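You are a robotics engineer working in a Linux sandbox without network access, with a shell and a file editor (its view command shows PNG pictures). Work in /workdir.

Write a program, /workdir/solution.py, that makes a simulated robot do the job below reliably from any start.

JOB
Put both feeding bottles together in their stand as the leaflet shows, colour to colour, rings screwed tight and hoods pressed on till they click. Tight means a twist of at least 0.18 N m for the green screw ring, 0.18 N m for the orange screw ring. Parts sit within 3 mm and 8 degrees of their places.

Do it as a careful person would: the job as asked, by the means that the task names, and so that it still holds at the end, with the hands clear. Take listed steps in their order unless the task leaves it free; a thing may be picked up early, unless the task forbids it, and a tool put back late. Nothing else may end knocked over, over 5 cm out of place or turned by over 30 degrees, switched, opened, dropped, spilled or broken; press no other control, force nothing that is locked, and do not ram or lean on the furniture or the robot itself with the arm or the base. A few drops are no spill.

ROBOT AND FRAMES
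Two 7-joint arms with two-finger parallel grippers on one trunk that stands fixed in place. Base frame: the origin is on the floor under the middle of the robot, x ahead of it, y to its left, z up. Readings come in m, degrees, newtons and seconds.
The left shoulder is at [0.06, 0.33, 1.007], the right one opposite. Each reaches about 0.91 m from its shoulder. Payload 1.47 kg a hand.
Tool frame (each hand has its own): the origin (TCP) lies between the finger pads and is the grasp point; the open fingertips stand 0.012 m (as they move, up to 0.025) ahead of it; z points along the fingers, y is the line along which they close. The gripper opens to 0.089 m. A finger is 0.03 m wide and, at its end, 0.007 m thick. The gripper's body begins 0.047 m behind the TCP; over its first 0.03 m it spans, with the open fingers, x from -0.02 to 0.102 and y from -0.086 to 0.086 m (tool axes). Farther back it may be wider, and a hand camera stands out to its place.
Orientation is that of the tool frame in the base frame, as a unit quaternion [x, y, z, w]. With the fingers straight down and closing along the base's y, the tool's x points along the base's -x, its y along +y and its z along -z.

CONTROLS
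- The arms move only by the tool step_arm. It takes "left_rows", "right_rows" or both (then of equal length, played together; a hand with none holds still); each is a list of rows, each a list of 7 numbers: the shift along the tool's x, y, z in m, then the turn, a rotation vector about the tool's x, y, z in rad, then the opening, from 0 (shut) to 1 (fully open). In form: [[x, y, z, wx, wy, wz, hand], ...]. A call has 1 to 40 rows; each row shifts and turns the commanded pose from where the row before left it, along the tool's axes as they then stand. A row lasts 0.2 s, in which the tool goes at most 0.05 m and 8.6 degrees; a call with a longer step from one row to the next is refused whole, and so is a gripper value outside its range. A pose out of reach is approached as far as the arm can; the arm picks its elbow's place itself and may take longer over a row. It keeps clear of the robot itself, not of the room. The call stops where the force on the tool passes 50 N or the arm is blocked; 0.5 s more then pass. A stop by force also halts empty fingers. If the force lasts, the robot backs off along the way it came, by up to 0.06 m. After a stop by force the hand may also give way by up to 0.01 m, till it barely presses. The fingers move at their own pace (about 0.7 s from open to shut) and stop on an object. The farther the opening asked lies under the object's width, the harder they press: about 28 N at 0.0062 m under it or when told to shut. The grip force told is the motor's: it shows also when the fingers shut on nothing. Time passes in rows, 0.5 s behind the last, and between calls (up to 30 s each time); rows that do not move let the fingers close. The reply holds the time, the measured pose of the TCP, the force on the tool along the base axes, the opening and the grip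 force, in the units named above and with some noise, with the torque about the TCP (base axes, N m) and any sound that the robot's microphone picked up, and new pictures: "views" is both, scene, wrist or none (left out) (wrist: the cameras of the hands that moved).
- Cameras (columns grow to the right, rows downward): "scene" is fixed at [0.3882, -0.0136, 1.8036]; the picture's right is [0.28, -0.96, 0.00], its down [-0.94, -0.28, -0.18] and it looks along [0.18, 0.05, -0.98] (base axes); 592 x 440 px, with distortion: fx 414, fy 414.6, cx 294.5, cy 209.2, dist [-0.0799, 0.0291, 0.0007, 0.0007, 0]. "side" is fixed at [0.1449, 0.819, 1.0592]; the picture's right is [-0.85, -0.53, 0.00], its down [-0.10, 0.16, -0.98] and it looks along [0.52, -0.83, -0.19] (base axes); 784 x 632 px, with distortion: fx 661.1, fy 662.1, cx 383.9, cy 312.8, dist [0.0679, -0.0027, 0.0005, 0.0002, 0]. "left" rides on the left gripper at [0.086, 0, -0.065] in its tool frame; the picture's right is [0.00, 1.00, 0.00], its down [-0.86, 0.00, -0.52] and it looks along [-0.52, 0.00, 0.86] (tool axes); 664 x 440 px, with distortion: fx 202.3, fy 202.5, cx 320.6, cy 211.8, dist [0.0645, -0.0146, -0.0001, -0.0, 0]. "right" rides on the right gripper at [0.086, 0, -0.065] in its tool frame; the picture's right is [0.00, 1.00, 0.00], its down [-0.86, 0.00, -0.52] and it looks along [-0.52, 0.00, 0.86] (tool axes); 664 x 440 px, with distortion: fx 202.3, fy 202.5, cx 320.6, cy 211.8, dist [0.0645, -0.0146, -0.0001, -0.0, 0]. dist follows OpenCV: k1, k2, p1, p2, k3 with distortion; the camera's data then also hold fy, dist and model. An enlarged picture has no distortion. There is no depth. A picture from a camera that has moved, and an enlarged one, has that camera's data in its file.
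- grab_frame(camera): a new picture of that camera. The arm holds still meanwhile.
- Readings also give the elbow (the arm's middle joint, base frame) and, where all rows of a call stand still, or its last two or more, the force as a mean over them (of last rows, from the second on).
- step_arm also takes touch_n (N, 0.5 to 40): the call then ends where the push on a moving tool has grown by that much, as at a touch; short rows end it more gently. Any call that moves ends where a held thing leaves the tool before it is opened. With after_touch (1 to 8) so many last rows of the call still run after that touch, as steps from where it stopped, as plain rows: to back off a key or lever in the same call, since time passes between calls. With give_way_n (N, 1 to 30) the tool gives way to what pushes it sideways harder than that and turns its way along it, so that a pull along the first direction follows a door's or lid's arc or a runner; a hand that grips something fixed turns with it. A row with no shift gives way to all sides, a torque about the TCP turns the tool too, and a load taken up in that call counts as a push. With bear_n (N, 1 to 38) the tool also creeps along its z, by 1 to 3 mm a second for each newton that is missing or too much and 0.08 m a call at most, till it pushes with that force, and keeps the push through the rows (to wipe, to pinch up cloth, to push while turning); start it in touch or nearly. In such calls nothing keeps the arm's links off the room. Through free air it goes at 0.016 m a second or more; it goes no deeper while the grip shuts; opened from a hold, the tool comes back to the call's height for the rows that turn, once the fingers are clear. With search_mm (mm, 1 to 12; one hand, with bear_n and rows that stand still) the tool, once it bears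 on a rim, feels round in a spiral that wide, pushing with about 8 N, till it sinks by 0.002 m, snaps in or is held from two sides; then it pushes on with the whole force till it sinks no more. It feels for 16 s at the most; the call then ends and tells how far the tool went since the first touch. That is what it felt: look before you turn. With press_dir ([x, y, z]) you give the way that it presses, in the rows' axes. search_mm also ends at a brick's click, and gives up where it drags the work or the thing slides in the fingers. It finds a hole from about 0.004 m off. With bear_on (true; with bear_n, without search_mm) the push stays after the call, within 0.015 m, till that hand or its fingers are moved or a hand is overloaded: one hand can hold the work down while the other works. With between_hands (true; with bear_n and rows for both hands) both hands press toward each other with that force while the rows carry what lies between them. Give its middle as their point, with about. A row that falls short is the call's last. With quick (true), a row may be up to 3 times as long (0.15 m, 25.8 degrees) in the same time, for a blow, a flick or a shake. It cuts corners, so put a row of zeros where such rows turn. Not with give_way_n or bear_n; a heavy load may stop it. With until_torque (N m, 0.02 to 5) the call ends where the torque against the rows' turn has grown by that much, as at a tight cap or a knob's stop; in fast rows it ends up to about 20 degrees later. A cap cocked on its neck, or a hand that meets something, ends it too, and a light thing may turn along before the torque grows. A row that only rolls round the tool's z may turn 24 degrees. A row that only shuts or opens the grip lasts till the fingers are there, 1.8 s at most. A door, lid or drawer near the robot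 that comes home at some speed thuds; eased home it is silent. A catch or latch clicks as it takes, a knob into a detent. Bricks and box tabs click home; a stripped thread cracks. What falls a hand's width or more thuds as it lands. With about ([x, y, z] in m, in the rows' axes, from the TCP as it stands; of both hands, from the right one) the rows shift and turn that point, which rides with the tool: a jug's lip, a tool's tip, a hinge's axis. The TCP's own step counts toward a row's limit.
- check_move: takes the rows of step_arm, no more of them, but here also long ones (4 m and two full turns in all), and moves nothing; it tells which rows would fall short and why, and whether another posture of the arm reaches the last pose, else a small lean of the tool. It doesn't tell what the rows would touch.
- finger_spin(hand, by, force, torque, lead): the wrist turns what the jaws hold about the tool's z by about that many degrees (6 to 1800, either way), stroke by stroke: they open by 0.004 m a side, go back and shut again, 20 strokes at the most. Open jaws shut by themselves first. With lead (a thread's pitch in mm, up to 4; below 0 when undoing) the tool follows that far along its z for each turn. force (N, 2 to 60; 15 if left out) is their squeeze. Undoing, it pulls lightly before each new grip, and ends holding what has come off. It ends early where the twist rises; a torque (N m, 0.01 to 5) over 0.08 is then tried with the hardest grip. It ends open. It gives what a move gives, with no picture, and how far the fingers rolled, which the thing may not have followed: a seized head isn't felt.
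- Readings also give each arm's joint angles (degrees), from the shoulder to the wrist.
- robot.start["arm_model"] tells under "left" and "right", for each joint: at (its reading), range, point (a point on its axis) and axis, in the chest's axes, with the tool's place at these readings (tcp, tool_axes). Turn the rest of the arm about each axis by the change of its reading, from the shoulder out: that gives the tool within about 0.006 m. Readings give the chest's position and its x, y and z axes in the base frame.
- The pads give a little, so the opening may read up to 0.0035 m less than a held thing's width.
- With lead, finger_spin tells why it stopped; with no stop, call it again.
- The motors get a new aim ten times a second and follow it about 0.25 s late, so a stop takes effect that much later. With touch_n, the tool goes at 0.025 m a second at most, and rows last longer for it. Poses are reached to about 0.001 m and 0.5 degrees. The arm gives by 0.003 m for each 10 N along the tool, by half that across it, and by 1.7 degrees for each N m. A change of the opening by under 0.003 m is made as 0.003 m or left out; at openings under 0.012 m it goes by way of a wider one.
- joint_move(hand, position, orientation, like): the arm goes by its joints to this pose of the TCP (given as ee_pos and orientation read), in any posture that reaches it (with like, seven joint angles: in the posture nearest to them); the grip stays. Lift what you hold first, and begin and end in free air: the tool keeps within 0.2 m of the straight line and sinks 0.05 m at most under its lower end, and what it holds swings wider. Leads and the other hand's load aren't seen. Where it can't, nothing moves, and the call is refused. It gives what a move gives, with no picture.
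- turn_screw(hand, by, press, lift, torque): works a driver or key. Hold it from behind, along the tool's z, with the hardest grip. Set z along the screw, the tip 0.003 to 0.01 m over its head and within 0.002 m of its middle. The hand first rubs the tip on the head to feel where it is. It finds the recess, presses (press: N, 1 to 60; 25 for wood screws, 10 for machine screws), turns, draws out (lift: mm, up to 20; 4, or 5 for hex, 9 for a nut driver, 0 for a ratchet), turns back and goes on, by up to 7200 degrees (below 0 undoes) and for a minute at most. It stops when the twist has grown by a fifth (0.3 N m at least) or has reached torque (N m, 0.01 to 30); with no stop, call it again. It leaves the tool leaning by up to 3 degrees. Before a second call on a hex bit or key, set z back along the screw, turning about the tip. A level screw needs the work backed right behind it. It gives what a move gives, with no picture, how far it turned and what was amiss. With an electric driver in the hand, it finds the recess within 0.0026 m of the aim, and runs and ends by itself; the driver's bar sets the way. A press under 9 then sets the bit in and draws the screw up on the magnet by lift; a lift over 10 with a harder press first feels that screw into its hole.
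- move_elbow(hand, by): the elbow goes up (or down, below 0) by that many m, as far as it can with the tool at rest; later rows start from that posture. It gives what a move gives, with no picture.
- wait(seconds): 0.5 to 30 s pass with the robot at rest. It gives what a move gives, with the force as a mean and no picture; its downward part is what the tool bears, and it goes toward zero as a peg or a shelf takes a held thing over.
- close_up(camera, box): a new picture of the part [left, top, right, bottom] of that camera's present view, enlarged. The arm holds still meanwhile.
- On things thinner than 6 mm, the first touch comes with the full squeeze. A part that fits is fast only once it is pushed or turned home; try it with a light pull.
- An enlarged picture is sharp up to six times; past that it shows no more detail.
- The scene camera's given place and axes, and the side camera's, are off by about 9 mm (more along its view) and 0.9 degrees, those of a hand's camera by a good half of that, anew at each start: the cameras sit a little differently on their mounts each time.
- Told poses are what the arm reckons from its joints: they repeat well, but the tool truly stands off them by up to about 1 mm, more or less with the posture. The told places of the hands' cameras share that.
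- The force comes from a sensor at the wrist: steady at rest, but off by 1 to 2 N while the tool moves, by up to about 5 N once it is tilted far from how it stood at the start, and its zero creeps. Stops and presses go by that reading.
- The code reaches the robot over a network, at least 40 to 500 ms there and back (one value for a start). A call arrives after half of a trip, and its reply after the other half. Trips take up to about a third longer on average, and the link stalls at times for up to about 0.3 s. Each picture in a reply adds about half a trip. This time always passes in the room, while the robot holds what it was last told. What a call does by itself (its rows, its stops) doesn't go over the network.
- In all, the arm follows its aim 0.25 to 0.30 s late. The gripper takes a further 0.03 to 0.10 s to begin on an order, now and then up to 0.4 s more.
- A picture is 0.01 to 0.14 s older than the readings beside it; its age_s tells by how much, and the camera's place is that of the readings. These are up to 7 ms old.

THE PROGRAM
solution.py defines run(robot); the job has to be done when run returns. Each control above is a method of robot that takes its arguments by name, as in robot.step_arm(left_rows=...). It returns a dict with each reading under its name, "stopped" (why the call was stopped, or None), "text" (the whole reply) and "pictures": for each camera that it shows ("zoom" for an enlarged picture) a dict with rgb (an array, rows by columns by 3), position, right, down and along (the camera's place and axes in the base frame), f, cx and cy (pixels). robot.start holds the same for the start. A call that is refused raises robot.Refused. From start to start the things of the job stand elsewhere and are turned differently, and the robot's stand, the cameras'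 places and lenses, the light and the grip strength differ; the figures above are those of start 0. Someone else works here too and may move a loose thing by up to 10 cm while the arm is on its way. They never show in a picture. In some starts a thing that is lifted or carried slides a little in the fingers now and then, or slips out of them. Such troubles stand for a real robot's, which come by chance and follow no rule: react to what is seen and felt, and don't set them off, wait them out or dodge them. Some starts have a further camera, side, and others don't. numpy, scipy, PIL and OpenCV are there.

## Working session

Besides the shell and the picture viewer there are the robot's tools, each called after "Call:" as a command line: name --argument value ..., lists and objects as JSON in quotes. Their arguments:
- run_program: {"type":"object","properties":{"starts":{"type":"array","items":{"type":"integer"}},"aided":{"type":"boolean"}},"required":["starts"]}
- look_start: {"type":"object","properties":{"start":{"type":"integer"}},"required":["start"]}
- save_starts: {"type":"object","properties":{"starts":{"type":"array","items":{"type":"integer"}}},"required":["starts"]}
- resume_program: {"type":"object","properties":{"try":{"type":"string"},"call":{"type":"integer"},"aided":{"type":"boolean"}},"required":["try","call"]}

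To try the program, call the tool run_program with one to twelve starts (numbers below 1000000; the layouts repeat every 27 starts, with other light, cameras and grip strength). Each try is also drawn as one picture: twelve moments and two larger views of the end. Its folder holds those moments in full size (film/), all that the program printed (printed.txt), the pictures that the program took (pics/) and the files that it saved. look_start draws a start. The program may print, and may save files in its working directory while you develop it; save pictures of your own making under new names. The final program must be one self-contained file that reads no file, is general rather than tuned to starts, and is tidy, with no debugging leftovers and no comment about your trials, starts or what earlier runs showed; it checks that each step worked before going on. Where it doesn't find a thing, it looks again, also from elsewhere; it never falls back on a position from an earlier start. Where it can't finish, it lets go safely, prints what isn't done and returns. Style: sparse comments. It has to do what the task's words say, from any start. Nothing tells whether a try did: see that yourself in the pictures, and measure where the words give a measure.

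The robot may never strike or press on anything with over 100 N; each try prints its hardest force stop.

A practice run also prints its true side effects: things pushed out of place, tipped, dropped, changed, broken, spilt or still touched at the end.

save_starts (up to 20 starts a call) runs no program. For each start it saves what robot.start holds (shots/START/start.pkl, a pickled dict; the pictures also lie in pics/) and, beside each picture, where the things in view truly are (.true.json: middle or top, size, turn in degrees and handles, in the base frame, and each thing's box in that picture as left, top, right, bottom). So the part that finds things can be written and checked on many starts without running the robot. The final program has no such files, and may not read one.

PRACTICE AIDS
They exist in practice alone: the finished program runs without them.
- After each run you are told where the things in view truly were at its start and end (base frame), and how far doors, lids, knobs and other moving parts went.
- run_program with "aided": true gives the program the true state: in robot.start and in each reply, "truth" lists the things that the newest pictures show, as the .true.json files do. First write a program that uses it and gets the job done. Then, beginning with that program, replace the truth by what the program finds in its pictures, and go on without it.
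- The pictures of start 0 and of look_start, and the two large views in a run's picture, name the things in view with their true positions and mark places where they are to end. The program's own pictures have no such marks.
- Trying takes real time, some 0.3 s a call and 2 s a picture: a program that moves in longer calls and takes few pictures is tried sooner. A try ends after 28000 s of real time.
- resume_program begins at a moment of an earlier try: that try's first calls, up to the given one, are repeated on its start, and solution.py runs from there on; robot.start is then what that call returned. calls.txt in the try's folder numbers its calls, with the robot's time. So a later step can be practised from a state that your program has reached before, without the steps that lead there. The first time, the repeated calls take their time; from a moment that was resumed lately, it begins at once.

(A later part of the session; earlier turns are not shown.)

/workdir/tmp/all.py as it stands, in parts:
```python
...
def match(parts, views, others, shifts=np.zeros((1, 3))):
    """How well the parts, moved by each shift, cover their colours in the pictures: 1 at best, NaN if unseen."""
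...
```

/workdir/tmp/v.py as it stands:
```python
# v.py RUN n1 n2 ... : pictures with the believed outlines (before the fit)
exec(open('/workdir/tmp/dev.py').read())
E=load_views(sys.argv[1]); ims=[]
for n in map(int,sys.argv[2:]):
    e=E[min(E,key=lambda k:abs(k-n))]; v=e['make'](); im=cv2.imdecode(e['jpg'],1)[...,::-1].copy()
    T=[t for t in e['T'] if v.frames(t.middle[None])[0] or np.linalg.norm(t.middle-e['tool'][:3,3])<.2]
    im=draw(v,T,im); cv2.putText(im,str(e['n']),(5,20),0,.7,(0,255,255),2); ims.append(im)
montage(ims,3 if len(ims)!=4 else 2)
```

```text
                                                                                                                                                                                                                                                                                                                                                                                                                                                                                                                                                                                                                                                                                                                                                                                                                                                                                                                                                                                                                                                                                                                                                                                                                                                                                                                                                                                                                                                                                                                                                                                                                                                                                                                                                                                                                                                                                              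                                                                                                                                                                                                                                                                                                                                   
END calls 175 real 384 cpu 27 ['129:stopped in row 12 (left hand): the force on the tool changed by as muc', '142:the left hand has no clear way', '143:stopped in row 3 (left hand): the held thing left the tool; the comman', '173:no hand can take the blue vent tube', '173:no hand can take the blue vent tube', '173:no hand can take the blue vent tube']

start 62: the program ran to its end; ended at 578 s after 364 calls; force stops 0; side effects: none; picture: runs/022_start62/film.png
truly, at the start (base frame, m): bottle stand middle [0.69, 0.019, 0.757], turned 96.0 degrees; green feeding bottle middle [0.58, -0.13, 0.799], turned -167.0 degrees; vent tube middle [0.5, 0.363, 0.754], turned 156.0 degrees; teat middle [0.55, 0.268, 0.761], turned 96.0 degrees; orange feeding bottle middle [0.697, -0.163, 0.799], turned -127.0 degrees; vent tube middle [0.537, 0.18, 0.754], turned -120.0 degrees; teat middle [0.508, -0.047, 0.761], turned 98.0 degrees; green screw ring middle [0.893, 0.285, 0.75], turned 73.0 degrees; green hood middle [0.557, -0.255, 0.765], turned -59.0 degrees; orange screw ring middle [0.495, -0.148, 0.75], turned -60.0 degrees; orange hood middle [0.607, 0.192, 0.765], turned 98.0 degrees; berry press crank middle [0.524, -0.652, 0.762], turned -84.0 degrees; juice cup middle [0.515, -0.77, 0.769], turned -90.0 degrees; pulp cup middle [0.515, -0.53, 0.769], turned -90.0 degrees; drip rack middle [0.7, 0.28, 0.774], turned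 -90.0 degrees; auger middle [0.525, -0.881, 0.806], turned -90.0 degrees
truly, at the end (base frame, m): bottle stand middle [0.689, 0.019, 0.757], turned 95.0 degrees; green feeding bottle middle [0.693, -0.027, 0.809], turned -153.0 degrees; vent tube middle [0.693, -0.027, 0.845], turned 22.0 degrees; teat middle [0.685, 0.065, 0.892], turned 63.0 degrees; orange feeding bottle middle [0.685, 0.065, 0.809], turned -98.0 degrees; vent tube middle [0.686, 0.065, 0.845], turned 145.0 degrees; teat middle [0.693, -0.027, 0.892], turned 111.0 degrees; green screw ring middle [0.693, -0.027, 0.866], turned -87.0 degrees; green hood middle [0.557, -0.255, 0.765], turned -59.0 degrees; orange screw ring middle [0.685, 0.065, 0.872], turned -44.0 degrees; orange hood middle [0.607, 0.192, 0.765], turned 98.0 degrees; cone sieve middle [0.515, -0.42, 0.774], turned -90.0 degrees; pulp cup middle [0.515, -0.53, 0.769], turned -90.0 degrees; berry press crank middle [0.524, -0.652, 0.762], turned -84.0 degrees; press bowl middle [0.679, -0.4, 0.773], turned -12.0 degrees
                                                                                                                                                                                                                                                                                                                                                                                                                                                                                                                                                                                                                                                                                                                                                                                                                                                                                                                                                                                                                                                                                                                                                                                                                                                                                                                                                                     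                                                                                                                                                                                                                                                                                                                                                                                                                                                                                                                                                                                                                                                                                                                                                                                                                                                                                                                 
END calls 364 real 978 cpu 36 ['335:the orange bottle is not where it was', '340:the orange bottle is not where it was', '345:the orange bottle is not where it was', '350:the orange bottle is not where it was', '355:the orange bottle is not where it was', '360:the orange bottle is not where it was']

start 9: the program ran to its end; ended at 728 s after 479 calls; force stops 0; side effects: none; picture: runs/022_start9/film.png
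truly, at the start (base frame, m): bottle stand middle [0.6, 0.007, 0.757], turned -86.0 degrees; green feeding bottle middle [0.64, -0.168, 0.799], turned -72.0 degrees; vent tube middle [0.431, 0.165, 0.754], turned -65.0 degrees; teat middle [0.427, -0.006, 0.761], turned -98.0 degrees; orange feeding bottle middle [0.696, -0.266, 0.799], turned 57.0 degrees; vent tube middle [0.717, 0.347, 0.753], turned 87.0 degrees; teat middle [0.694, 0.113, 0.761], turned 168.0 degrees; green screw ring middle [0.527, 0.197, 0.75], turned 65.0 degrees; green hood middle [0.472, -0.24, 0.765], turned -26.0 degrees; orange screw ring middle [0.436, -0.095, 0.75], turned 73.0 degrees; orange hood middle [0.468, 0.3, 0.765], turned -80.0 degrees; cone sieve middle [0.465, -0.42, 0.774], turned -90.0 degrees; press bowl middle [0.629, -0.4, 0.773], turned -12.0 degrees; pulp cup middle [0.465, -0.53, 0.769], turned -90.0 degrees; drip rack middle [0.65, 0.28, 0.774], turned -90.0 degrees
truly, at the end (base frame, m): bottle stand middle [0.595, 0.011, 0.757], turned -80.0 degrees; green feeding bottle middle [0.587, 0.056, 0.809], turned -67.0 degrees; vent tube middle [0.586, 0.057, 0.845], turned 33.0 degrees; teat middle [0.587, 0.057, 0.892], turned -94.0 degrees; orange feeding bottle middle [0.603, -0.035, 0.809], turned 91.0 degrees; vent tube middle [0.603, -0.034, 0.845], turned 57.0 degrees; teat middle [0.603, -0.034, 0.892], turned -78.0 degrees; green screw ring middle [0.587, 0.056, 0.866], turned -140.0 degrees; green hood middle [0.472, -0.24, 0.765], turned -26.0 degrees; orange screw ring middle [0.603, -0.035, 0.872], turned 88.0 degrees; orange hood middle [0.468, 0.3, 0.765], turned -80.0 degrees; cone sieve middle [0.465, -0.42, 0.774], turned -90.0 degrees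; pulp cup middle [0.465, -0.53, 0.769], turned -90.0 degrees; berry press crank middle [0.474, -0.652, 0.762], turned -84.0 degrees; press bowl middle [0.629, -0.4, 0.773], turned -12.0 degrees; berry press foot middle [0.62, -0.645, 0.854], turned -90.0 degrees
                                                                                                                                                                                                                                                                                                                                                                                                                                                                                                                                                                                                                                                                                                                                                                                                                                                                                                                                                                                                                                                                                                                                                                                                                                                                                                                                                                                                                                                                                                                                                                                                                                                                                                                                                                                                                                                                                                                                                                                                                                                                                                                                                                                                            
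END calls 479 real 1279 cpu 47 ['190:the tan teat is not where it was', '248:the tan teat did not go down onto its seat', '444:the right hand fell short', '450:the green bottle is not where it was', '455:the green bottle is not where it was', '460:the green bottle is not where it was', '465:the green bottle is not where it was', '475:the green bottle is not where it was']
```

```bash
cd /workdir && cat > tmp/l.py <<'E'
# l.py RUN from to [all]: compact log
import sys,re,glob
f=glob.glob(f'/workdir/runs/{sys.argv[1]}*')[0]+'/printed.txt'; a,b=int(sys.argv[2]),int(sys.argv[3]); full=len(sys.argv)>4
for l in open(f):
    m=re.match(r'\s*(\d+) ',l)
    if not m or not a<=int(m[1])<=b: continue
    if not full and (' miss ' in l or '. joint' in l or 'REFUSED' in l or '  from [' in l): continue
    l=re.sub(r"\['stopped in row (\d+) \(\w+ hand\): the force on the tool changed.*",r'TOUCH\1',l); l=re.sub(r'\s+',' ',l).replace('[ ','[').replace(' ]',']').replace('. step_ ','').replace('screw ring','ring').replace('blue vent tube','vent').replace('tan teat','teat')
    print(l.strip()[:150])
E
python tmp/l.py 022_start9 175 192; python tmp/l.py 022_start9 236 262;  python tmp/l.py 022_start9 315 452
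```

```text
175 fit teat sup 0.80 n 44 mv [-0. -0. -0.] 0.1 err [-0.1 0.3 -0.1] tilt 0.1/0
175 fit green bottle sup 0.69 n 164 mv [0.1 0.1 0.] 0.0 err [-0. -0.5 0.] tilt 0.0/0
176 l 1 [597.2 52.5 919.4] F [0.8 -0.3 0.1] Tz 0.00 op 26.4 4.2
177 l 25 [597.2 52.5 909.5] F [0.1 0.3 -0.5] Tz 0.01 op 30.4 16.1 TOUCH11
178 fit teat sup 0.78 n 47 mv [-0.1 0. 0.] 0.0 err [-0.2 0.2 0.1] tilt 0.1/0
179 l 19 [596.9 52.4 898.4] F [0.1 0.6 0.5] Tz 0.00 op 31.2 18.4 TOUCH16
180 fit teat sup 0.77 n 47 mv [-0.1 0.1 0.] 0.0 err [-0.5 0.5 -0.6] tilt 0.1/0
181 l 2 [596.9 52.3 898.4] F [0. 0.5 -0.2] Tz 0.00 op 43.2 0.0
182 l 6 [597.1 52.7 978.7] F [-0.1 -0.1 -0.3] Tz 0.00 op 43.2 0.1
182 > inspect left teat
183 fit teat sup 0.90 n 83 mv [0.1 -0.4 1.4] 1.4 err [0.1 -0.8 1.4] tilt 1.4/0
183 > add teat orange
183 > pick left tilt 0 cost 1 w31 q[19, 45, 0, 63, 0, 72, -26] teat
184 l 2 [597.1 52.8 978.2] F [0.1 0.4 -0.3] Tz 0.00 op 40.4 0.0
188 fit teat sup 0.80 n 91 mv [-0.8 0.5 0.] 0.0 err [-1.2 -0.2 0.] tilt 0.0/0
189 l 17 [692.6 113.3 816.9] F [0.2 0.4 -0.1] Tz 0.01 op 40.4 0.1
190 fit teat sup 0.00 n 81 mv [0. 0. 0.] 0.0 err [77.8 -36.2 0.] tilt 0.0/0
190 fit teat sup 0.00 n 82 mv [0. 0. 0.] 0.0 err [71.8 -42.2 0.] tilt 0.0/0
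190 !! TROUBLE the teat is not where it was
190 > recover
191 l 15 [692.3 113.6 963.9] F [0.2 0.2 -0.1] Tz -0.01 op 40.4 0.0
191 > survey
237 fit teat sup 0.75 n 44 mv [0. 0. 0.] 0.2 err [-0.7 -0.8 -0.] tilt 0.2/0
237 fit orange bottle sup 0.55 n 192 mv [-0.3 -0.2 -0.] 0.0 err [0.1 -0. 0.] tilt 0.0/0
238 l 1 [604.7 -39.4 979.5] F [0.1 0.3 -0.1] Tz 0.00 op 26.4 4.2
239 l 2 [603.9 -39.8 924.8] F [0.4 0.5 0.6] Tz -0.01 op 26.4 4.2
240 fit teat sup 0.73 n 44 mv [-0. 0. -0.] 0.1 err [-0.7 -0.2 -0.9] tilt 0.2/0
240 fit orange bottle sup 0.66 n 168 mv [-0.1 -0.3 0.] 0.0 err [0. -0.3 0.] tilt 0.0/0
241 l 1 [604.2 -40.6 920.3] F [0.1 0.4 0.3] Tz -0.01 op 26.4 4.6
242 l 25 [604.7 -40.4 910.6] F [0.2 0.3 0.1] Tz -0.01 op 26.4 3.7 TOUCH10
243 fit teat sup 0.70 n 44 mv [0. -0. -0.] 0.2 err [-0.8 -0.5 -0.3] tilt 0.1/1
244 l 19 [604.2 -40.5 910.2] F [0.2 0.4 0.5] Tz 0.00 op 26.4 3.9 TOUCH6
245 fit teat sup 0.66 n 44 mv [-0. -0. 0.] 0.1 err [-0.3 -0.9 -0.5] tilt 0.1/1
245 fit teat sup 0.74 n 42 mv [-0.2 -0.1 -0.1] 0.9 err [-0.5 -1. -0.5] tilt 0.9/1
245 fit teat sup 0.61 n 43 mv [3.2 2. 3.4] 0.1 err [-2.7 -2.1 -3.7] tilt 4.1/1
246 l 19 [604.4 -39.8 910.1] F [0.2 0.6 0.7] Tz -0.01 op 26.4 4.4 TOUCH5
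247 fit teat sup 0.70 n 44 mv [-0. -0. 0.] 0.1 err [-0.3 -0.3 -0.5] tilt 0.2/1
248 l 5 [603.6 -39.6 934.3] F [0.4 0.4 -0.1] Tz 0.00 op 26.4 4.8
248 !! TROUBLE the teat did not go down onto its seat
248 > recover
249 l 4 [603.2 -39.6 971.3] F [0.3 0.4 -0.1] Tz 0.00 op 26.4 4.4
249 > add teat orange
249 > seat left
252 fit teat sup 0.84 n 44 mv [0. -0. -0.] 0.0 err [0.7 0.5 -0.8] tilt 0.2/1
252 fit orange bottle sup 0.52 n 199 mv [0.7 0.5 0.] 0.0 err [0.7 -0.8 0.] tilt 0.0/0
253 l 1 [604.4 -39.8 979.6] F [0.3 0.2 -0.1] Tz 0.00 op 26.4 4.5
254 l 2 [604.9 -39.1 924.8] F [0.4 0.3 0.6] Tz 0.00 op 26.4 4.1
255 fit teat sup 0.89 n 44 mv [-0. 0. -0.1] 0.0 err [0.5 -0.3 -0.5] tilt 0.2/1
255 fit orange bottle sup 0.68 n 165 mv [-0.3 0.2 0.] 0.0 err [0.5 -0.6 0.] tilt 0.0/0
256 l 1 [603.9 -40. 919.8] F [0.3 0.4 0.] Tz 0.00 op 26.4 4.6
257 l 25 [604.6 -39.5 908.9] F [0.3 0.4 0.1] Tz -0.01 op 30.8 15.7 TOUCH10
258 fit teat sup 0.82 n 45 mv [0.1 0.1 0.1] 0.1 err [0.6 0.3 -0.6] tilt 0.2/1
259 l 18 [604.2 -39.9 908.8] F [0. 0.5 0.2] Tz 0.01 op 31.2 18.3 TOUCH7
260 fit teat sup 0.84 n 45 mv [0. 0. 0.1] 0.1 err [0.3 0.2 -0.9] tilt 0.3/1
261 l 17 [603.8 -40.2 899.4] F [0.3 0.3 0.7] Tz 0.01 op 31.2 17.4 TOUCH14
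262 fit teat sup 0.80 n 45 mv [0. 0. 0.] 0.0 err [-0. -0.3 -0.2] tilt 0.3/1
315 l 6 [603.4 -39.1 965.1] F [0.2 0.2 -0.1] Tz 0.01 op 66.4 0.1
315 > inspect left orange ring
316 fit orange ring sup 0.93 n 122 mv [0.2 -0.1 0.9] 2.9 err [-0.6 -0.1 0.9] tilt 2.9/0
316 > tighten green
318 > reach right tilt 85 cost 17 w54 q[62, 42, -6, 90, -85, 82, 131] green bottle
319 r 2 [360.2 -449.7 1080.] F [-0.4 0.9 0.5] Tz 0.00 op 65.3 0.1
324 fit green bottle sup 0.84 n 38 mv [0.8 -1. 0.] 0.0 err [-0.2 -0.5 0.] tilt 0.0/0
325 r 3 [589.1 56.5 954.2] F [-0.1 0.6 -0.2] Tz -0.08 op 65.3 0.0
326 r 31 [588.2 56.1 804.6] F [-0.5 0.8 0.1] Tz -0.09 op 65.3 0.1
327 r 2 [588.1 56.2 804.7] F [-0.7 0.7 0.2] Tz -0.05 op 52.8 22.3
327 > reach left tilt 0 cost 2 w55 q[28, 26, -1, 75, 0, 78, 42] green ring
328 l 2 [360. 449.9 1079.8] F [0.1 0.4 0.] Tz -0.01 op 66.4 0.0
331 fit green bottle sup 0.73 n 100 mv [-1. -0.8 -0.] 0.0 err [-0.2 -0.3 0.] tilt 0.0/0
332 l 1 [597. 51. 1005.4] F [0.2 0.6 0.] Tz -0.01 op 66.4 0.1
333 l 25 [596.7 50.9 880.5] F [0.1 0.5 0.2] Tz -0.01 op 66.4 0.0
334 l 2 [596.7 51. 880.6] F [0.1 0.5 0.2] Tz -0.01 op 54.9 21.5
335 l 18 [596.9 51.5 879.3] F [0.6 2.9 2.2] Tz 0.00 op 54.9 21.9
336 l 2 [596.9 51. 878.9] F [0.1 0.7 0.1] Tz -0.01 op 64.7 0.0
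337 l 13 [597.1 50.5 879.2] F [0. 0.1 -0.3] Tz -0.01 op 64.7 0.1
338 l 2 [597.3 51. 879.4] F [0.4 0.9 0.] Tz -0.02 op 54.9 22.2
339 l 18 [597.3 51.1 878.4] F [0.8 1.4 2.6] Tz 0.03 op 54.9 22.7
340 l 2 [597.2 51.4 877.5] F [0. 0.7 -0.2] Tz -0.02 op 64.7 0.0
341 l 13 [597. 51.2 877.7] F [0.1 0.5 0.] Tz -0.01 op 64.7 0.1
342 l 2 [597. 51.2 878.] F [0.2 0.4 0.3] Tz -0.01 op 54.9 22.4
343 l 18 [597.4 51.3 877.] F [0.7 1.1 2.4] Tz 0.03 op 54.9 22.2
344 l 2 [597. 51.2 876.2] F [0.1 0.4 -0.5] Tz -0.02 op 64.7 0.1
345 l 13 [596.7 51.2 876.7] F [0.1 0.5 -0.3] Tz -0.02 op 64.7 0.0
346 l 2 [596.6 51.1 876.7] F [0.1 0.2 -0.1] Tz -0.01 op 54.9 22.0
347 l 18 [597.2 51.5 875.7] F [-0.1 2.6 2.8] Tz 0.03 op 54.9 22.4
348 l 2 [597.3 51.8 875.7] F [0.5 0.2 -0.3] Tz -0.02 op 64.7 0.1
349 l 13 [596.6 51.3 874.7] F [0.4 0.2 -0.9] Tz -0.02 op 64.7 0.1
350 l 2 [596.7 50.7 875.2] F [0. 1.5 0.3] Tz 0.00 op 54.9 22.2
351 l 18 [597.2 51.7 873.9] F [1. 2.2 2.6] Tz 0.02 op 54.9 22.3
352 l 2 [597.4 50.7 873.2] F [0.6 0.4 -0.1] Tz -0.01 op 64.7 0.0
353 l 13 [597. 51.3 872.9] F [0.3 0.2 0.2] Tz -0.02 op 64.7 0.0
354 l 2 [596.9 50.6 873.1] F [0. 1. 0.5] Tz -0.01 op 54.9 22.6
355 l 18 [597.1 51. 872.5] F [0.5 1.4 0.8] Tz -0.11 op 54.9 22.0 ['stopped in row 15 (left hand): the torque grew by the amount asked; the commanded p
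356 l 5 [597. 51.2 872.8] F [0.7 1.1 0.1] Tz -0.14 op 54.9 22.1 ['stopped in row 2 (left hand): the torque grew by the amount asked; the commanded pos
357 l 4 [597.1 51.6 873.5] F [0.2 1.3 -0.4] Tz -0.18 op 54.9 22.3 ['stopped in row 2 (left hand): the torque grew by the amount asked; the commanded p
358 l 4 [597.4 51. 874.5] F [0.4 1.2 -0.1] Tz -0.18 op 54.9 22.5 ['stopped in row 2 (left hand): the torque grew by the amount asked; the commanded po
359 l 4 [597.4 51.2 874.7] F [0.6 1.4 -0.6] Tz -0.21 op 54.9 22.1 ['stopped in row 2 (left hand): the torque grew by the amount asked; the commanded p
360 l 3 [597.2 50.8 874.5] F [0.7 0.9 -0.1] Tz -0.18 op 54.9 22.6 ['stopped in row 2 (left hand): the torque grew by the amount asked; the commanded p
361 l 3 [597.2 50.8 874.6] F [0.1 1. 0.1] Tz -0.22 op 54.9 21.4 ['stopped in row 2 (left hand): the torque grew by the amount asked; the commanded pos
362 l 3 [597.2 50.9 874.6] F [0.2 1. 0.1] Tz -0.24 op 54.9 22.7 ['stopped in row 2 (left hand): the torque grew by the amount asked; the commanded pos
363 l 2 [597.3 51.1 874.5] F [0.2 1. -0.3] Tz -0.26 op 54.9 22.5 ['stopped in row 2 (left hand): the torque grew by the amount asked; the commanded po
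364 l 2 [597.2 50.9 874.8] F [0.2 1.3 -0.7] Tz -0.30 op 54.9 22.6 ['stopped in row 2 (left hand): the torque grew by the amount asked; the commanded p
365 l 2 [597.2 50.7 874.8] F [0.4 0.8 -0.7] Tz -0.25 op 54.9 22.2 ['stopped in row 2 (left hand): the torque grew by the amount asked; the commanded p
366 l 1 [597.2 50.6 874.6] F [0.3 0.9 -1.2] Tz -0.25 op 54.9 22.4 ['stopped in row 1 (left hand): the torque grew by the amount asked; the commanded p
367 l 1 [597.3 50.7 874.7] F [0.5 1.1 0.] Tz -0.22 op 54.9 22.0 ['stopped in row 1 (left hand): the torque grew by the amount asked; the commanded pos
368 l 1 [597.2 50.6 874.9] F [0.3 0.4 -0.8] Tz 0.08 op 54.9 22.2 ['stopped in row 1 (left hand): the torque grew by the amount asked; the commanded po
369 l 2 [597.2 50.6 875.2] F [0.4 0.3 0.] Tz 0.00 op 64.7 0.1
370 l 12 [596.3 50.9 875.8] F [-0.2 0. -0.3] Tz -0.02 op 64.7 0.1
371 l 2 [596.8 50.2 876.] F [0.4 -0.3 -0.3] Tz -0.03 op 54.9 22.2
372 l 18 [596.6 50.1 875.8] F [0.3 -0.1 0.] Tz -0.23 op 54.9 22.5 ['stopped in row 2 (left hand): the torque grew by the amount asked; the commanded p
373 l 18 [596.7 50. 876.1] F [0.3 0.5 -0.1] Tz -0.20 op 54.9 22.3 ['stopped in row 2 (left hand): the torque grew by the amount asked; the commanded p
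374 l 18 [596.8 50. 876.3] F [1.2 0.8 -0.3] Tz -0.29 op 54.9 21.7 ['stopped in row 2 (left hand): the torque grew by the amount asked; the commanded p
375 l 18 [596.9 50. 876.4] F [1. 1. -0.1] Tz -0.27 op 54.9 21.8 ['stopped in row 2 (left hand): the torque grew by the amount asked; the commanded pos
376 l 17 [597.2 50. 876.2] F [1.3 0.7 -0.3] Tz -0.33 op 54.3 21.1 ['stopped in row 2 (left hand): the torque grew by the amount asked; the commanded p
377 l 17 [597. 50. 876.] F [0.5 1.4 0.4] Tz -0.27 op 54.0 20.6 ['stopped in row 2 (left hand): the torque grew by the amount asked; the commanded pose
378 l 17 [597.3 49.9 876.2] F [1. 0.8 -0.1] Tz -0.27 op 54.0 19.7 ['stopped in row 2 (left hand): the torque grew by the amount asked; the commanded p
379 l 17 [597.1 49.6 876.3] F [1.1 0.7 0.] Tz -0.26 op 54.0 20.1 ['stopped in row 2 (left hand): the torque grew by the amount asked; the commanded po
380 l 16 [597.3 49.8 876.2] F [1.2 0.5 0.4] Tz -0.20 op 54.0 20.3 ['stopped in row 2 (left hand): the torque grew by the amount asked; the commanded p
381 l 16 [597.4 49.5 875.9] F [0.7 1.3 -0.1] Tz -0.23 op 54.0 20.5 ['stopped in row 2 (left hand): the torque grew by the amount asked; the commanded 
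382 l 16 [597.2 49.9 875.7] F [0.7 0.5 -0.5] Tz -0.16 op 54.3 21.1 ['stopped in row 2 (left hand): the torque grew by the amount asked; the commanded 
383 l 15 [597.1 49.6 876.] F [0.9 0.6 0.] Tz -0.17 op 54.3 20.9 ['stopped in row 2 (left hand): the torque grew by the amount asked; the commanded pos
384 l 15 [597.2 49.6 876.2] F [1.6 0.5 0.] Tz -0.12 op 54.3 21.0 ['stopped in row 2 (left hand): the torque grew by the amount asked; the commanded po
385 l 15 [597.5 49.4 876.] F [1.6 -0.1 0.1] Tz -0.14 op 54.9 21.7 ['stopped in row 2 (left hand): the torque grew by the amount asked; the commanded p
386 l 15 [597.3 49.4 876.4] F [0.9 0.4 0.1] Tz -0.19 op 54.9 21.7 ['stopped in row 2 (left hand): the torque grew by the amount asked; the commanded p
387 l 14 [597.5 49.5 876.5] F [1.1 0.2 0.1] Tz -0.14 op 54.9 22.0 ['stopped in row 2 (left hand): the torque grew by the amount asked; the commanded p
388 l 14 [597.3 49.5 876.5] F [0.8 0.5 -0.3] Tz -0.16 op 54.9 23.0 ['stopped in row 2 (left hand): the torque grew by the amount asked; the commanded 
389 l 14 [597.8 49.5 876.4] F [1.8 0.6 -0.3] Tz -0.21 op 54.9 22.4 ['stopped in row 2 (left hand): the torque grew by the amount asked; the commanded 
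390 l 14 [596.9 49.7 876.3] F [1. 0.7 0.2] Tz -0.26 op 54.9 21.9 ['stopped in row 2 (left hand): the torque grew by the amount asked; the commanded po
391 l 13 [597.4 49.6 876.6] F [0.6 0.7 -0.1] Tz -0.29 op 54.9 22.0 ['stopped in row 2 (left hand): the torque grew by the amount asked; the commanded 
392 l 13 [596.3 49.2 876.6] F [1.2 0.7 -0.1] Tz -0.27 op 54.9 22.6 ['stopped in row 2 (left hand): the torque grew by the amount asked; the commanded 
393 l 13 [596.4 48.7 876.6] F [1.4 0.3 -0.1] Tz -0.26 op 54.9 22.0 ['stopped in row 2 (left hand): the torque grew by the amount asked; the commanded 
394 l 12 [597. 48.7 876.7] F [1.3 0.5 -0.4] Tz -0.21 op 54.3 21.8 ['stopped in row 2 (left hand): the torque grew by the amount asked; the commanded p
395 l 12 [597. 48.8 876.8] F [0.5 0.3 0.3] Tz -0.30 op 54.3 20.7 ['stopped in row 2 (left hand): the torque grew by the amount asked; the commanded po
396 l 12 [597. 48.2 876.5] F [0.5 0.4 -0.1] Tz -0.26 op 54.3 21.2 ['stopped in row 2 (left hand): the torque grew by the amount asked; the commanded p
397 l 12 [596.9 47.8 876.] F [1. 0. -0.1] Tz -0.25 op 54.0 20.5 ['stopped in row 2 (left hand): the torque grew by the amount asked; the commanded pos
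398 l 11 [596.9 48.3 876.2] F [1. -0.6 0.1] Tz -0.19 op 54.0 20.4 ['stopped in row 2 (left hand): the torque grew by the amount asked; the commanded p
399 l 11 [597.1 48.1 876.3] F [1.4 -0.4 -0.1] Tz -0.24 op 54.0 20.7 ['stopped in row 2 (left hand): the torque grew by the amount asked; the commanded
400 l 11 [596.8 47.5 876.1] F [1.2 -0.6 -0.2] Tz -0.19 op 54.0 20.4 ['stopped in row 2 (left hand): the torque grew by the amount asked; the commanded
401 l 11 [596.7 47.5 876.5] F [0.3 0.2 -0.1] Tz -0.08 op 54.0 20.3 ['stopped in row 2 (left hand): the torque grew by the amount asked; the commanded 
402 l 10 [596.6 47.4 877.] F [1. 0.3 0.3] Tz -0.12 op 54.0 20.3 ['stopped in row 2 (left hand): the torque grew by the amount asked; the commanded pos
403 l 10 [596.5 47.7 877.2] F [1.9 0.4 0.] Tz -0.22 op 54.3 21.5 ['stopped in row 2 (left hand): the torque grew by the amount asked; the commanded po
404 l 10 [596.2 47.6 877.] F [1.8 -0.3 0.] Tz -0.12 op 54.3 21.8 ['stopped in row 2 (left hand): the torque grew by the amount asked; the commanded po
405 l 10 [596.3 47.7 876.8] F [1.4 -0.8 0.] Tz -0.22 op 54.9 21.8 ['stopped in row 2 (left hand): the torque grew by the amount asked; the commanded p
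406 l 9 [596.2 47.4 876.6] F [0.7 0.1 0.] Tz -0.20 op 54.9 21.5 ['stopped in row 2 (left hand): the torque grew by the amount asked; the commanded pos
407 l 9 [596.2 47.6 876.5] F [1.3 -0.2 0.] Tz -0.26 op 54.9 21.8 ['stopped in row 2 (left hand): the torque grew by the amount asked; the commanded po
408 l 9 [596.3 47.5 876.6] F [1.9 -0.8 0.2] Tz -0.18 op 54.9 22.5 ['stopped in row 2 (left hand): the torque grew by the amount asked; the commanded p
409 l 9 [596. 47.8 876.3] F [0.4 0.4 0.2] Tz -0.20 op 54.9 22.4 ['stopped in row 2 (left hand): the torque grew by the amount asked; the commanded pos
410 l 8 [596. 47.6 876.4] F [0.7 0.2 0.1] Tz -0.20 op 54.9 21.7 ['stopped in row 2 (left hand): the torque grew by the amount asked; the commanded pos
411 l 8 [595.7 47.2 876.3] F [0.6 0.5 -0.2] Tz -0.25 op 54.9 22.3 ['stopped in row 2 (left hand): the torque grew by the amount asked; the commanded p
412 l 8 [595.6 47. 876.3] F [1. -0.1 0.1] Tz -0.21 op 54.9 21.9 ['stopped in row 2 (left hand): the torque grew by the amount asked; the commanded pos
413 l 7 [595.6 47. 876.4] F [0.5 0.4 -0.4] Tz -0.16 op 54.9 21.5 ['stopped in row 2 (left hand): the torque grew by the amount asked; the commanded po
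414 l 7 [595.4 47.2 876.1] F [1. -0.4 -0.1] Tz -0.19 op 54.3 21.5 ['stopped in row 2 (left hand): the torque grew by the amount asked; the commanded p
415 l 7 [595.4 46.8 876.4] F [0.7 0.1 0.1] Tz -0.26 op 54.3 21.2 ['stopped in row 2 (left hand): the torque grew by the amount asked; the commanded po
416 l 7 [595.1 46.8 876.3] F [0.3 0.1 -0.3] Tz -0.27 op 54.3 20.9 ['stopped in row 2 (left hand): the torque grew by the amount asked; the commanded p
417 l 6 [595.4 46.3 876.8] F [0.7 -0.6 -0.1] Tz -0.15 op 54.0 19.9 ['stopped in row 2 (left hand): the torque grew by the amount asked; the commanded 
418 l 6 [595.1 46.7 876.5] F [0.8 -0.7 0.3] Tz -0.27 op 54.0 19.7 ['stopped in row 2 (left hand): the torque grew by the amount asked; the commanded p
419 l 6 [595.4 46.7 876.6] F [0.9 -0.8 0.] Tz -0.22 op 54.0 20.4 ['stopped in row 2 (left hand): the torque grew by the amount asked; the commanded po
420 l 6 [595. 46.5 876.5] F [0.3 -0.1 0.2] Tz -0.20 op 54.0 20.2 ['stopped in row 2 (left hand): the torque grew by the amount asked; the commanded po
421 l 5 [595.2 46.2 876.7] F [0.6 -0.5 0.] Tz -0.14 op 54.0 20.0 ['stopped in row 2 (left hand): the torque grew by the amount asked; the commanded po
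422 l 5 [595. 45.9 876.5] F [0.9 -0.5 0.3] Tz -0.14 op 54.3 20.7 ['stopped in row 2 (left hand): the torque grew by the amount asked; the commanded po
423 l 5 [594.5 45.7 876.3] F [0.3 0.6 0.2] Tz -0.26 op 54.3 20.7 ['stopped in row 2 (left hand): the torque grew by the amount asked; the commanded po
424 l 5 [594.4 45.3 876.5] F [0.9 -0.3 0.3] Tz -0.25 op 54.3 20.8 ['stopped in row 2 (left hand): the torque grew by the amount asked; the commanded p
425 l 4 [594.4 45. 876.3] F [1.1 -0.9 -0.2] Tz -0.21 op 54.3 20.0 ['stopped in row 2 (left hand): the torque grew by the amount asked; the commanded p
426 l 4 [593.9 45.4 876.1] F [0.2 0. 0.1] Tz -0.27 op 54.0 17.2 ['stopped in row 2 (left hand): the torque grew by the amount asked; the commanded pos
427 l 4 [594.5 44.5 876.8] F [0.7 -1.9 0.] Tz -0.19 op 53.6 15.0 ['stopped in row 2 (left hand): the torque grew by the amount asked; the commanded po
428 l 3 [594.6 44.9 876.8] F [1.4 -1.2 0.1] Tz -0.27 op 53.2 14.8 ['stopped in row 2 (left hand): the torque grew by the amount asked; the commanded p
429 l 3 [594.1 44. 876.9] F [0.8 -1.2 0.] Tz -0.20 op 52.8 16.1 ['stopped in row 2 (left hand): the torque grew by the amount asked; the commanded pos
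430 l 3 [594.5 43.2 877.5] F [1.4 -1.6 0.3] Tz -0.26 op 52.0 12.9 ['stopped in row 2 (left hand): the torque grew by the amount asked; the commanded p
431 l 3 [594.8 42. 877.7] F [1.6 -2.1 0.2] Tz -0.21 op 50.4 12.1 ['stopped in row 2 (left hand): the torque grew by the amount asked; the commanded po
432 l 3 [594.1 40.5 878.7] F [2.1 -2.9 0.6] Tz 0.03 op 46.0 11.3 ['stopped in row 2 (left hand): the torque grew by the amount asked; the commanded po
433 l 2 [592.3 41.7 878.4] F [1.2 -1.7 0.5] Tz -0.07 op 48.4 16.4 ['stopped in row 2 (left hand): the torque grew by the amount asked; the commanded p
434 l 1 [592.8 41.1 878.3] F [-0.2 -0.7 1.2] Tz -0.10 op 47.2 25.8 ['stopped in row 1 (left hand): the torque grew by the amount asked; the commanded 
435 l 2 [592.6 41.6 878.1] F [0.4 0.4 0.2] Tz -0.03 op 64.4 0.0
436 l 12 [606.5 63.1 877.7] F [15.8 10. -0.5] Tz -0.68 op 65.3 2.9
437 l 2 [607.5 66.3 880.] F [11.7 16.2 5.4] Tz -0.57 op 48.8 6.5
438 l 18 [605.2 60.2 879.2] F [3.7 0.1 0.5] Tz -0.12 op 48.0 15.4 ['stopped in row 6 (left hand): the torque grew by the amount asked; the commanded p
439 l 2 [603. 59.8 878.6] F [0.4 0.5 -0.1] Tz -0.02 op 64.0 0.1
440 l 9 [600.9 57.9 1007.7] F [0.3 0.6 -0.2] Tz -0.01 op 64.0 0.1
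443 r 2 [577.5 64.7 804.2] F [-1.2 1.1 0.1] Tz -0.03 op 65.3 0.2
444 r 11 [561.9 87.7 952.4] F [-0.9 1.1 0.1] Tz -0.03 op 65.3 0.0
444 !! TROUBLE the right hand fell short
444 > recover
445 r 6 [561.6 88.3 1010.5] F [-1.4 0.8 -0.5] Tz 0.07 op 65.3 0.0
445 > tighten green
445 > reach right tilt 85 cost 17 w54 q[58, 31, -4, 106, -101, 71, 138] green bottle
446 r 2 [561.8 88. 1010.6] F [-1.1 1. -0.5] Tz 0.01 op 65.3 0.1
450 fit green bottle sup 0.41 n 35 mv [-0.4 3.3 0.] 0.0 err [9.4 -2. 0.] tilt 0.0/0
450 !! TROUBLE the green bottle is not where it was
450 > recover
451 r 4 [564.7 -33.2 991.3] F [-0.5 0.8 -0.5] Tz -0.13 op 65.3 0.0
451 > tighten green
451 > reach right tilt 85 cost 17 w54 q[62, 41, -6, 90, -85, 82, 131] green bottle
452 r 2 [564.8 -33.1 991.3] F [-0.8 0.8 -0.4] Tz -0.11 op 65.3 0.1
```

```bash
cd /workdir && sed -n '335,337p' runs/022_start9/calls.txt | cut -c1-600; python tmp/l.py 022_start9 47 69 all | grep -B1 miss | cut -c1-90
```

```text
335 518.5 s step_arm
336 524.8 s step_arm
337 526.1 s step_arm
48 r 12 [640.4 -169.2 890.3] F [0. 0.3 0.2] Tz 0.00 op 64.4 0.0
48 miss [0.1 -0.4 0.4] 0.31
--
51 r 25 [640.7 -168.9 818.1] F [0.1 0.2 0.4] Tz 0.01 op 64.4 0.1
51 miss [0.4 -0.1 0.1] 0.31
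--
53 r 6 [640.1 -168.3 847.9] F [0.5 0.2 -0.6] Tz -0.01 op 54.0 22.1
53 miss [-0.2 0.5 -0.1] 0.13
54 r 3 [640.2 -169.3 886.7] F [-0.1 0.3 -0.6] Tz 0.00 op 54.0 22.2
54 miss [-0.1 -0.5 -1.3] 0.18
--
66 r 6 [596.8 53. 910.5] F [-0.1 0.3 -0.3] Tz 0.00 op 66.0 0.1
66 miss [0. 0.3 -0.8] 0.11
```

```bash
cd /workdir && python tmp/l.py 022_start54 120 136; echo; python tmp/l.py 022_start55 110 125; echo; python tmp/l.py 022_start56 95 124
```

```text
122 l 2 [360.7 449.4 1079.8] F [-0.4 0.5 0.1] Tz -0.02 op 30.4 0.0
126 fit vent sup 0.86 n 100 mv [-3. -0.6 -0.8] 1.6 err [-2.2 -1.3 -0.2] tilt 73.9/74
127 l 16 [771.3 361.5 826.3] F [-0.3 0.3 -0.3] Tz -0.02 op 30.4 0.0
128 fit vent sup 0.79 n 72 mv [1.2 0.1 -0.6] 1.0 err [-1. -1.2 -0.7] tilt 73.4/74
129 l 1 [772.5 360.6 826.] F [0.1 0.5 -0.2] Tz -0.06 op 30.4 0.1
130 l 18 [772.8 360.1 790.5] F [-0.2 0.4 -0.1] Tz -0.04 op 30.4 0.0 TOUCH15
130 !! TROUBLE stopped in row 15 (left hand): the force on the tool changed by as much as was asked; the commanded pose now lies on the row's line, as
130 > recover
131 l 19 [774. 360.1 974.6] F [-0.3 0.4 -0.4] Tz -0.03 op 30.4 0.1
131 > add vent tube orange
131 > relocate vent
131 > pick left tilt 45 cost 41 w20 q[-16, 48, 2, 68, 51, 65, 145] vent
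132 l 2 [774. 360.1 974.8] F [-0.3 0.5 -0.5] Tz -0.04 op 30.4 0.1
135 fit vent sup 0.13 n 103 mv [-0.4 -1.8 0.1] 5.1 err [1.5 8. -0.7] tilt 74.6/74
135 fit vent sup 0.85 n 96 mv [-0.7 0.1 0.6] 0.6 err [-1.8 -1.5 -0.1] tilt 73.9/74
135 !! TROUBLE the vent has moved
135 > recover
136 l 7 [772.5 359.7 972.6] F [-0.3 0.6 -0.3] Tz -0.04 op 30.4 0.1
136 > add vent tube orange
136 > relocate vent
136 !! TROUBLE no hand can take the vent
136 > recover

116 fit vent sup 0.85 n 34 mv [-0. -0.1 -0.1] 0.2 err [0.2 0.8 1.1] tilt 0.3/1
116 fit green bottle sup 0.74 n 136 mv [0.3 0.7 0.] 0.0 err [1.2 1.4 0.] tilt 0.0/0
117 l 4 [649.5 186.9 977.8] F [0. -0.5 0.2] Tz 0.09 op 20.3 28.0
118 l 1 [649.2 187.5 969.2] F [-0.3 -0.6 0.1] Tz 0.11 op 20.3 27.7
119 fit vent sup 0.94 n 34 mv [-0. -0. -0.] 0.1 err [-0.2 0.9 1.1] tilt 0.3/1
119 fit green bottle sup 0.46 n 39 mv [-0.6 -0.3 0.] 0.0 err [0.6 1. 0.] tilt 0.0/0
120 l 1 [649.4 187.4 964.3] F [-0.1 -0.5 -0.1] Tz 0.07 op 20.3 27.9
121 l 37 [649.2 187.4 897.4] F [0.2 -0.4 0.5] Tz 0.02 op 20.3 27.4 TOUCH33
122 fit vent sup 1.00 n 31 mv [-0.1 -0. -0.] 0.0 err [0.4 0.6 0.4] tilt 0.3/0
123 l 2 [649.3 187.4 897.4] F [0.3 -0.2 0.1] Tz 0.02 op 32.4 0.1
124 l 6 [649.6 187.9 977.4] F [-0.5 -0.6 0.] Tz 0.09 op 32.4 0.1
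124 > inspect left vent
125 fit vent sup 0.38 n 78 mv [0.2 0.2 -0.] 0.5 err [0.3 0.5 0.5] tilt 0.5/0
125 !! TROUBLE the vent does not sit right
125 > recover
125 > survey

96 l 2 [360.2 449.9 1080.2] F [0.5 -0.2 -0.1] Tz 0.00 op 30.0 0.1
99 fit vent sup 0.75 n 115 mv [2.5 1.5 0.8] 0.9 err [0.9 0.5 0.3] tilt 74.5/78
99 fit vent sup 0.75 n 115 mv [-0.5 0.9 0.7] 0.9 err [1. 0.4 0.1] tilt 74.6/78
100 l 19 [657.8 256.2 818.1] F [0.5 -0.1 0.1] Tz 0.00 op 30.0 0.1
101 fit vent sup 0.52 n 94 mv [0.1 -1.2 -0.9] 6.8 err [1. -0.8 -0.8] tilt 81.4/78
101 fit vent sup 0.53 n 95 mv [6.7 -1. -0.9] 17.6 err [0.9 -0.9 -0.8] tilt 81.4/78
102 l 2 [655.6 256.7 818.1] F [0. 0.1 -0.3] Tz 0.00 op 30.0 0.0
103 l 15 [655.9 256.8 774.3] F [0.4 0. -0.3] Tz 0.00 op 30.0 0.0
104 l 2 [655.9 256.8 774.5] F [0.4 0.2 0.1] Tz 0.00 op 20.9 26.4
105 l 6 [656.3 257.4 804.] F [0.4 0.1 -0.9] Tz -0.01 op 20.9 26.1
106 l 3 [655.4 257.2 843.8] F [0.4 0.2 -0.7] Tz -0.01 op 20.9 26.4
107 fit vent sup 0.36 n 36 mv [-0.1 0.1 -0.1] 1.5 err [-0.4 1.4 -1.3] tilt 82.9/78
107 fit vent sup 0.69 n 32 mv [0.7 -1.5 0.9] 0.8 err [0.4 -0.2 -0.3] tilt 80.6/78
107 fit vent sup 0.84 n 38 mv [-0.5 1.3 1.7] 1.9 err [1.7 -1.1 -15.4] tilt 47.3/78
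107 > seat left
112 fit vent sup 0.66 n 36 mv [-0.1 -0. 0.] 0.1 err [7.1 -3.9 -9.8] tilt 0.2/27
112 fit vent sup 0.59 n 39 mv [-0.2 0.1 3.5] 3.6 err [7. -3.8 -6.4] tilt 3.5/27
112 fit vent sup 0.74 n 36 mv [0.5 -0.3 7.6] 0.6 err [4. -2. -6.5] tilt 12.5/27
112 fit green bottle sup 0.79 n 204 mv [1.1 0.8 0.] 0.0 err [-0.6 0.2 0.] tilt 0.0/0
113 l 4 [607.7 -24.7 983.9] F [-0.3 0.3 -0.3] Tz -0.03 op 20.4 26.1
114 l 1 [608.3 -24. 975.8] F [-0.4 0.4 -0.4] Tz -0.03 op 20.4 26.2
115 fit vent sup 0.61 n 33 mv [0. 0. -0.] 0.0 err [7.5 -4.1 -10.] tilt 0.2/27
115 fit vent sup 0.79 n 38 mv [-0. 0.3 2.8] 3.7 err [7.4 -3.8 -7.2] tilt 3.5/27
115 fit vent sup 0.75 n 33 mv [-0.1 0.1 3.5] 2.1 err [1.8 -0.8 -5.3] tilt 21.9/27
115 fit green bottle sup 0.79 n 19 mv [0.4 0.2 0.] 0.0 err [-0.2 0.4 0.] tilt 0.0/0
116 l 1 [606.4 -22.6 969.7] F [-0.3 0.8 -0.2] Tz -0.07 op 20.4 26.0
117 l 37 [606.2 -22.3 950.8] F [-0.1 0.5 -0.3] Tz -0.06 op 20.4 26.7 TOUCH7
118 fit vent sup 0.86 n 37 mv [-0.4 0.2 -0.2] 0.9 err [8.6 -4.4 -8.3] tilt 0.8/28
119 l 32 [606.4 -22.2 917.5] F [-1. 1.3 0.3] Tz -0.08 op 20.4 26.3 TOUCH12
120 fit vent sup 0.83 n 36 mv [-0. -0. -0.2] 0.3 err [9.1 -4.6 -8.3] tilt 0.7/28
121 l 24 [607.1 -22.9 917.4] F [-1. 1.2 0.1] Tz -0.06 op 20.4 26.7 TOUCH4
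122 fit vent sup 0.77 n 36 mv [0. -0. -0.2] 0.2 err [8.5 -4.6 -9.3] tilt 0.1/29
123 l 15 [608.8 -24.4 991.] F [-0.4 0.5 -0.5] Tz -0.04 op 20.4 26.0
123 !! TROUBLE the vent did not go down onto its seat
123 > recover
124 l 5 [608.9 -25.4 1037.] F [-0.6 0.6 -0.4] Tz -0.05 op 20.4 25.8
124 > add vent tube green
124 > seat left
```

```bash
cd /workdir && python tmp/v.py 022_start54 126 128 135 && cp tmp/a.png tmp/b1.png && python tmp/v.py 022_start56 99 101 107 && cp tmp/a.png tmp/b2.png && python tmp/v.py 022_start55 116 119 125 && python -c "
import cv2,numpy as np
cv2.imwrite('/workdir/tmp/a.png',np.vstack([cv2.imread('/workdir/tmp/'+f) for f in ('b1.png','b2.png','a.png')]))"
```

```text
(no output)
```

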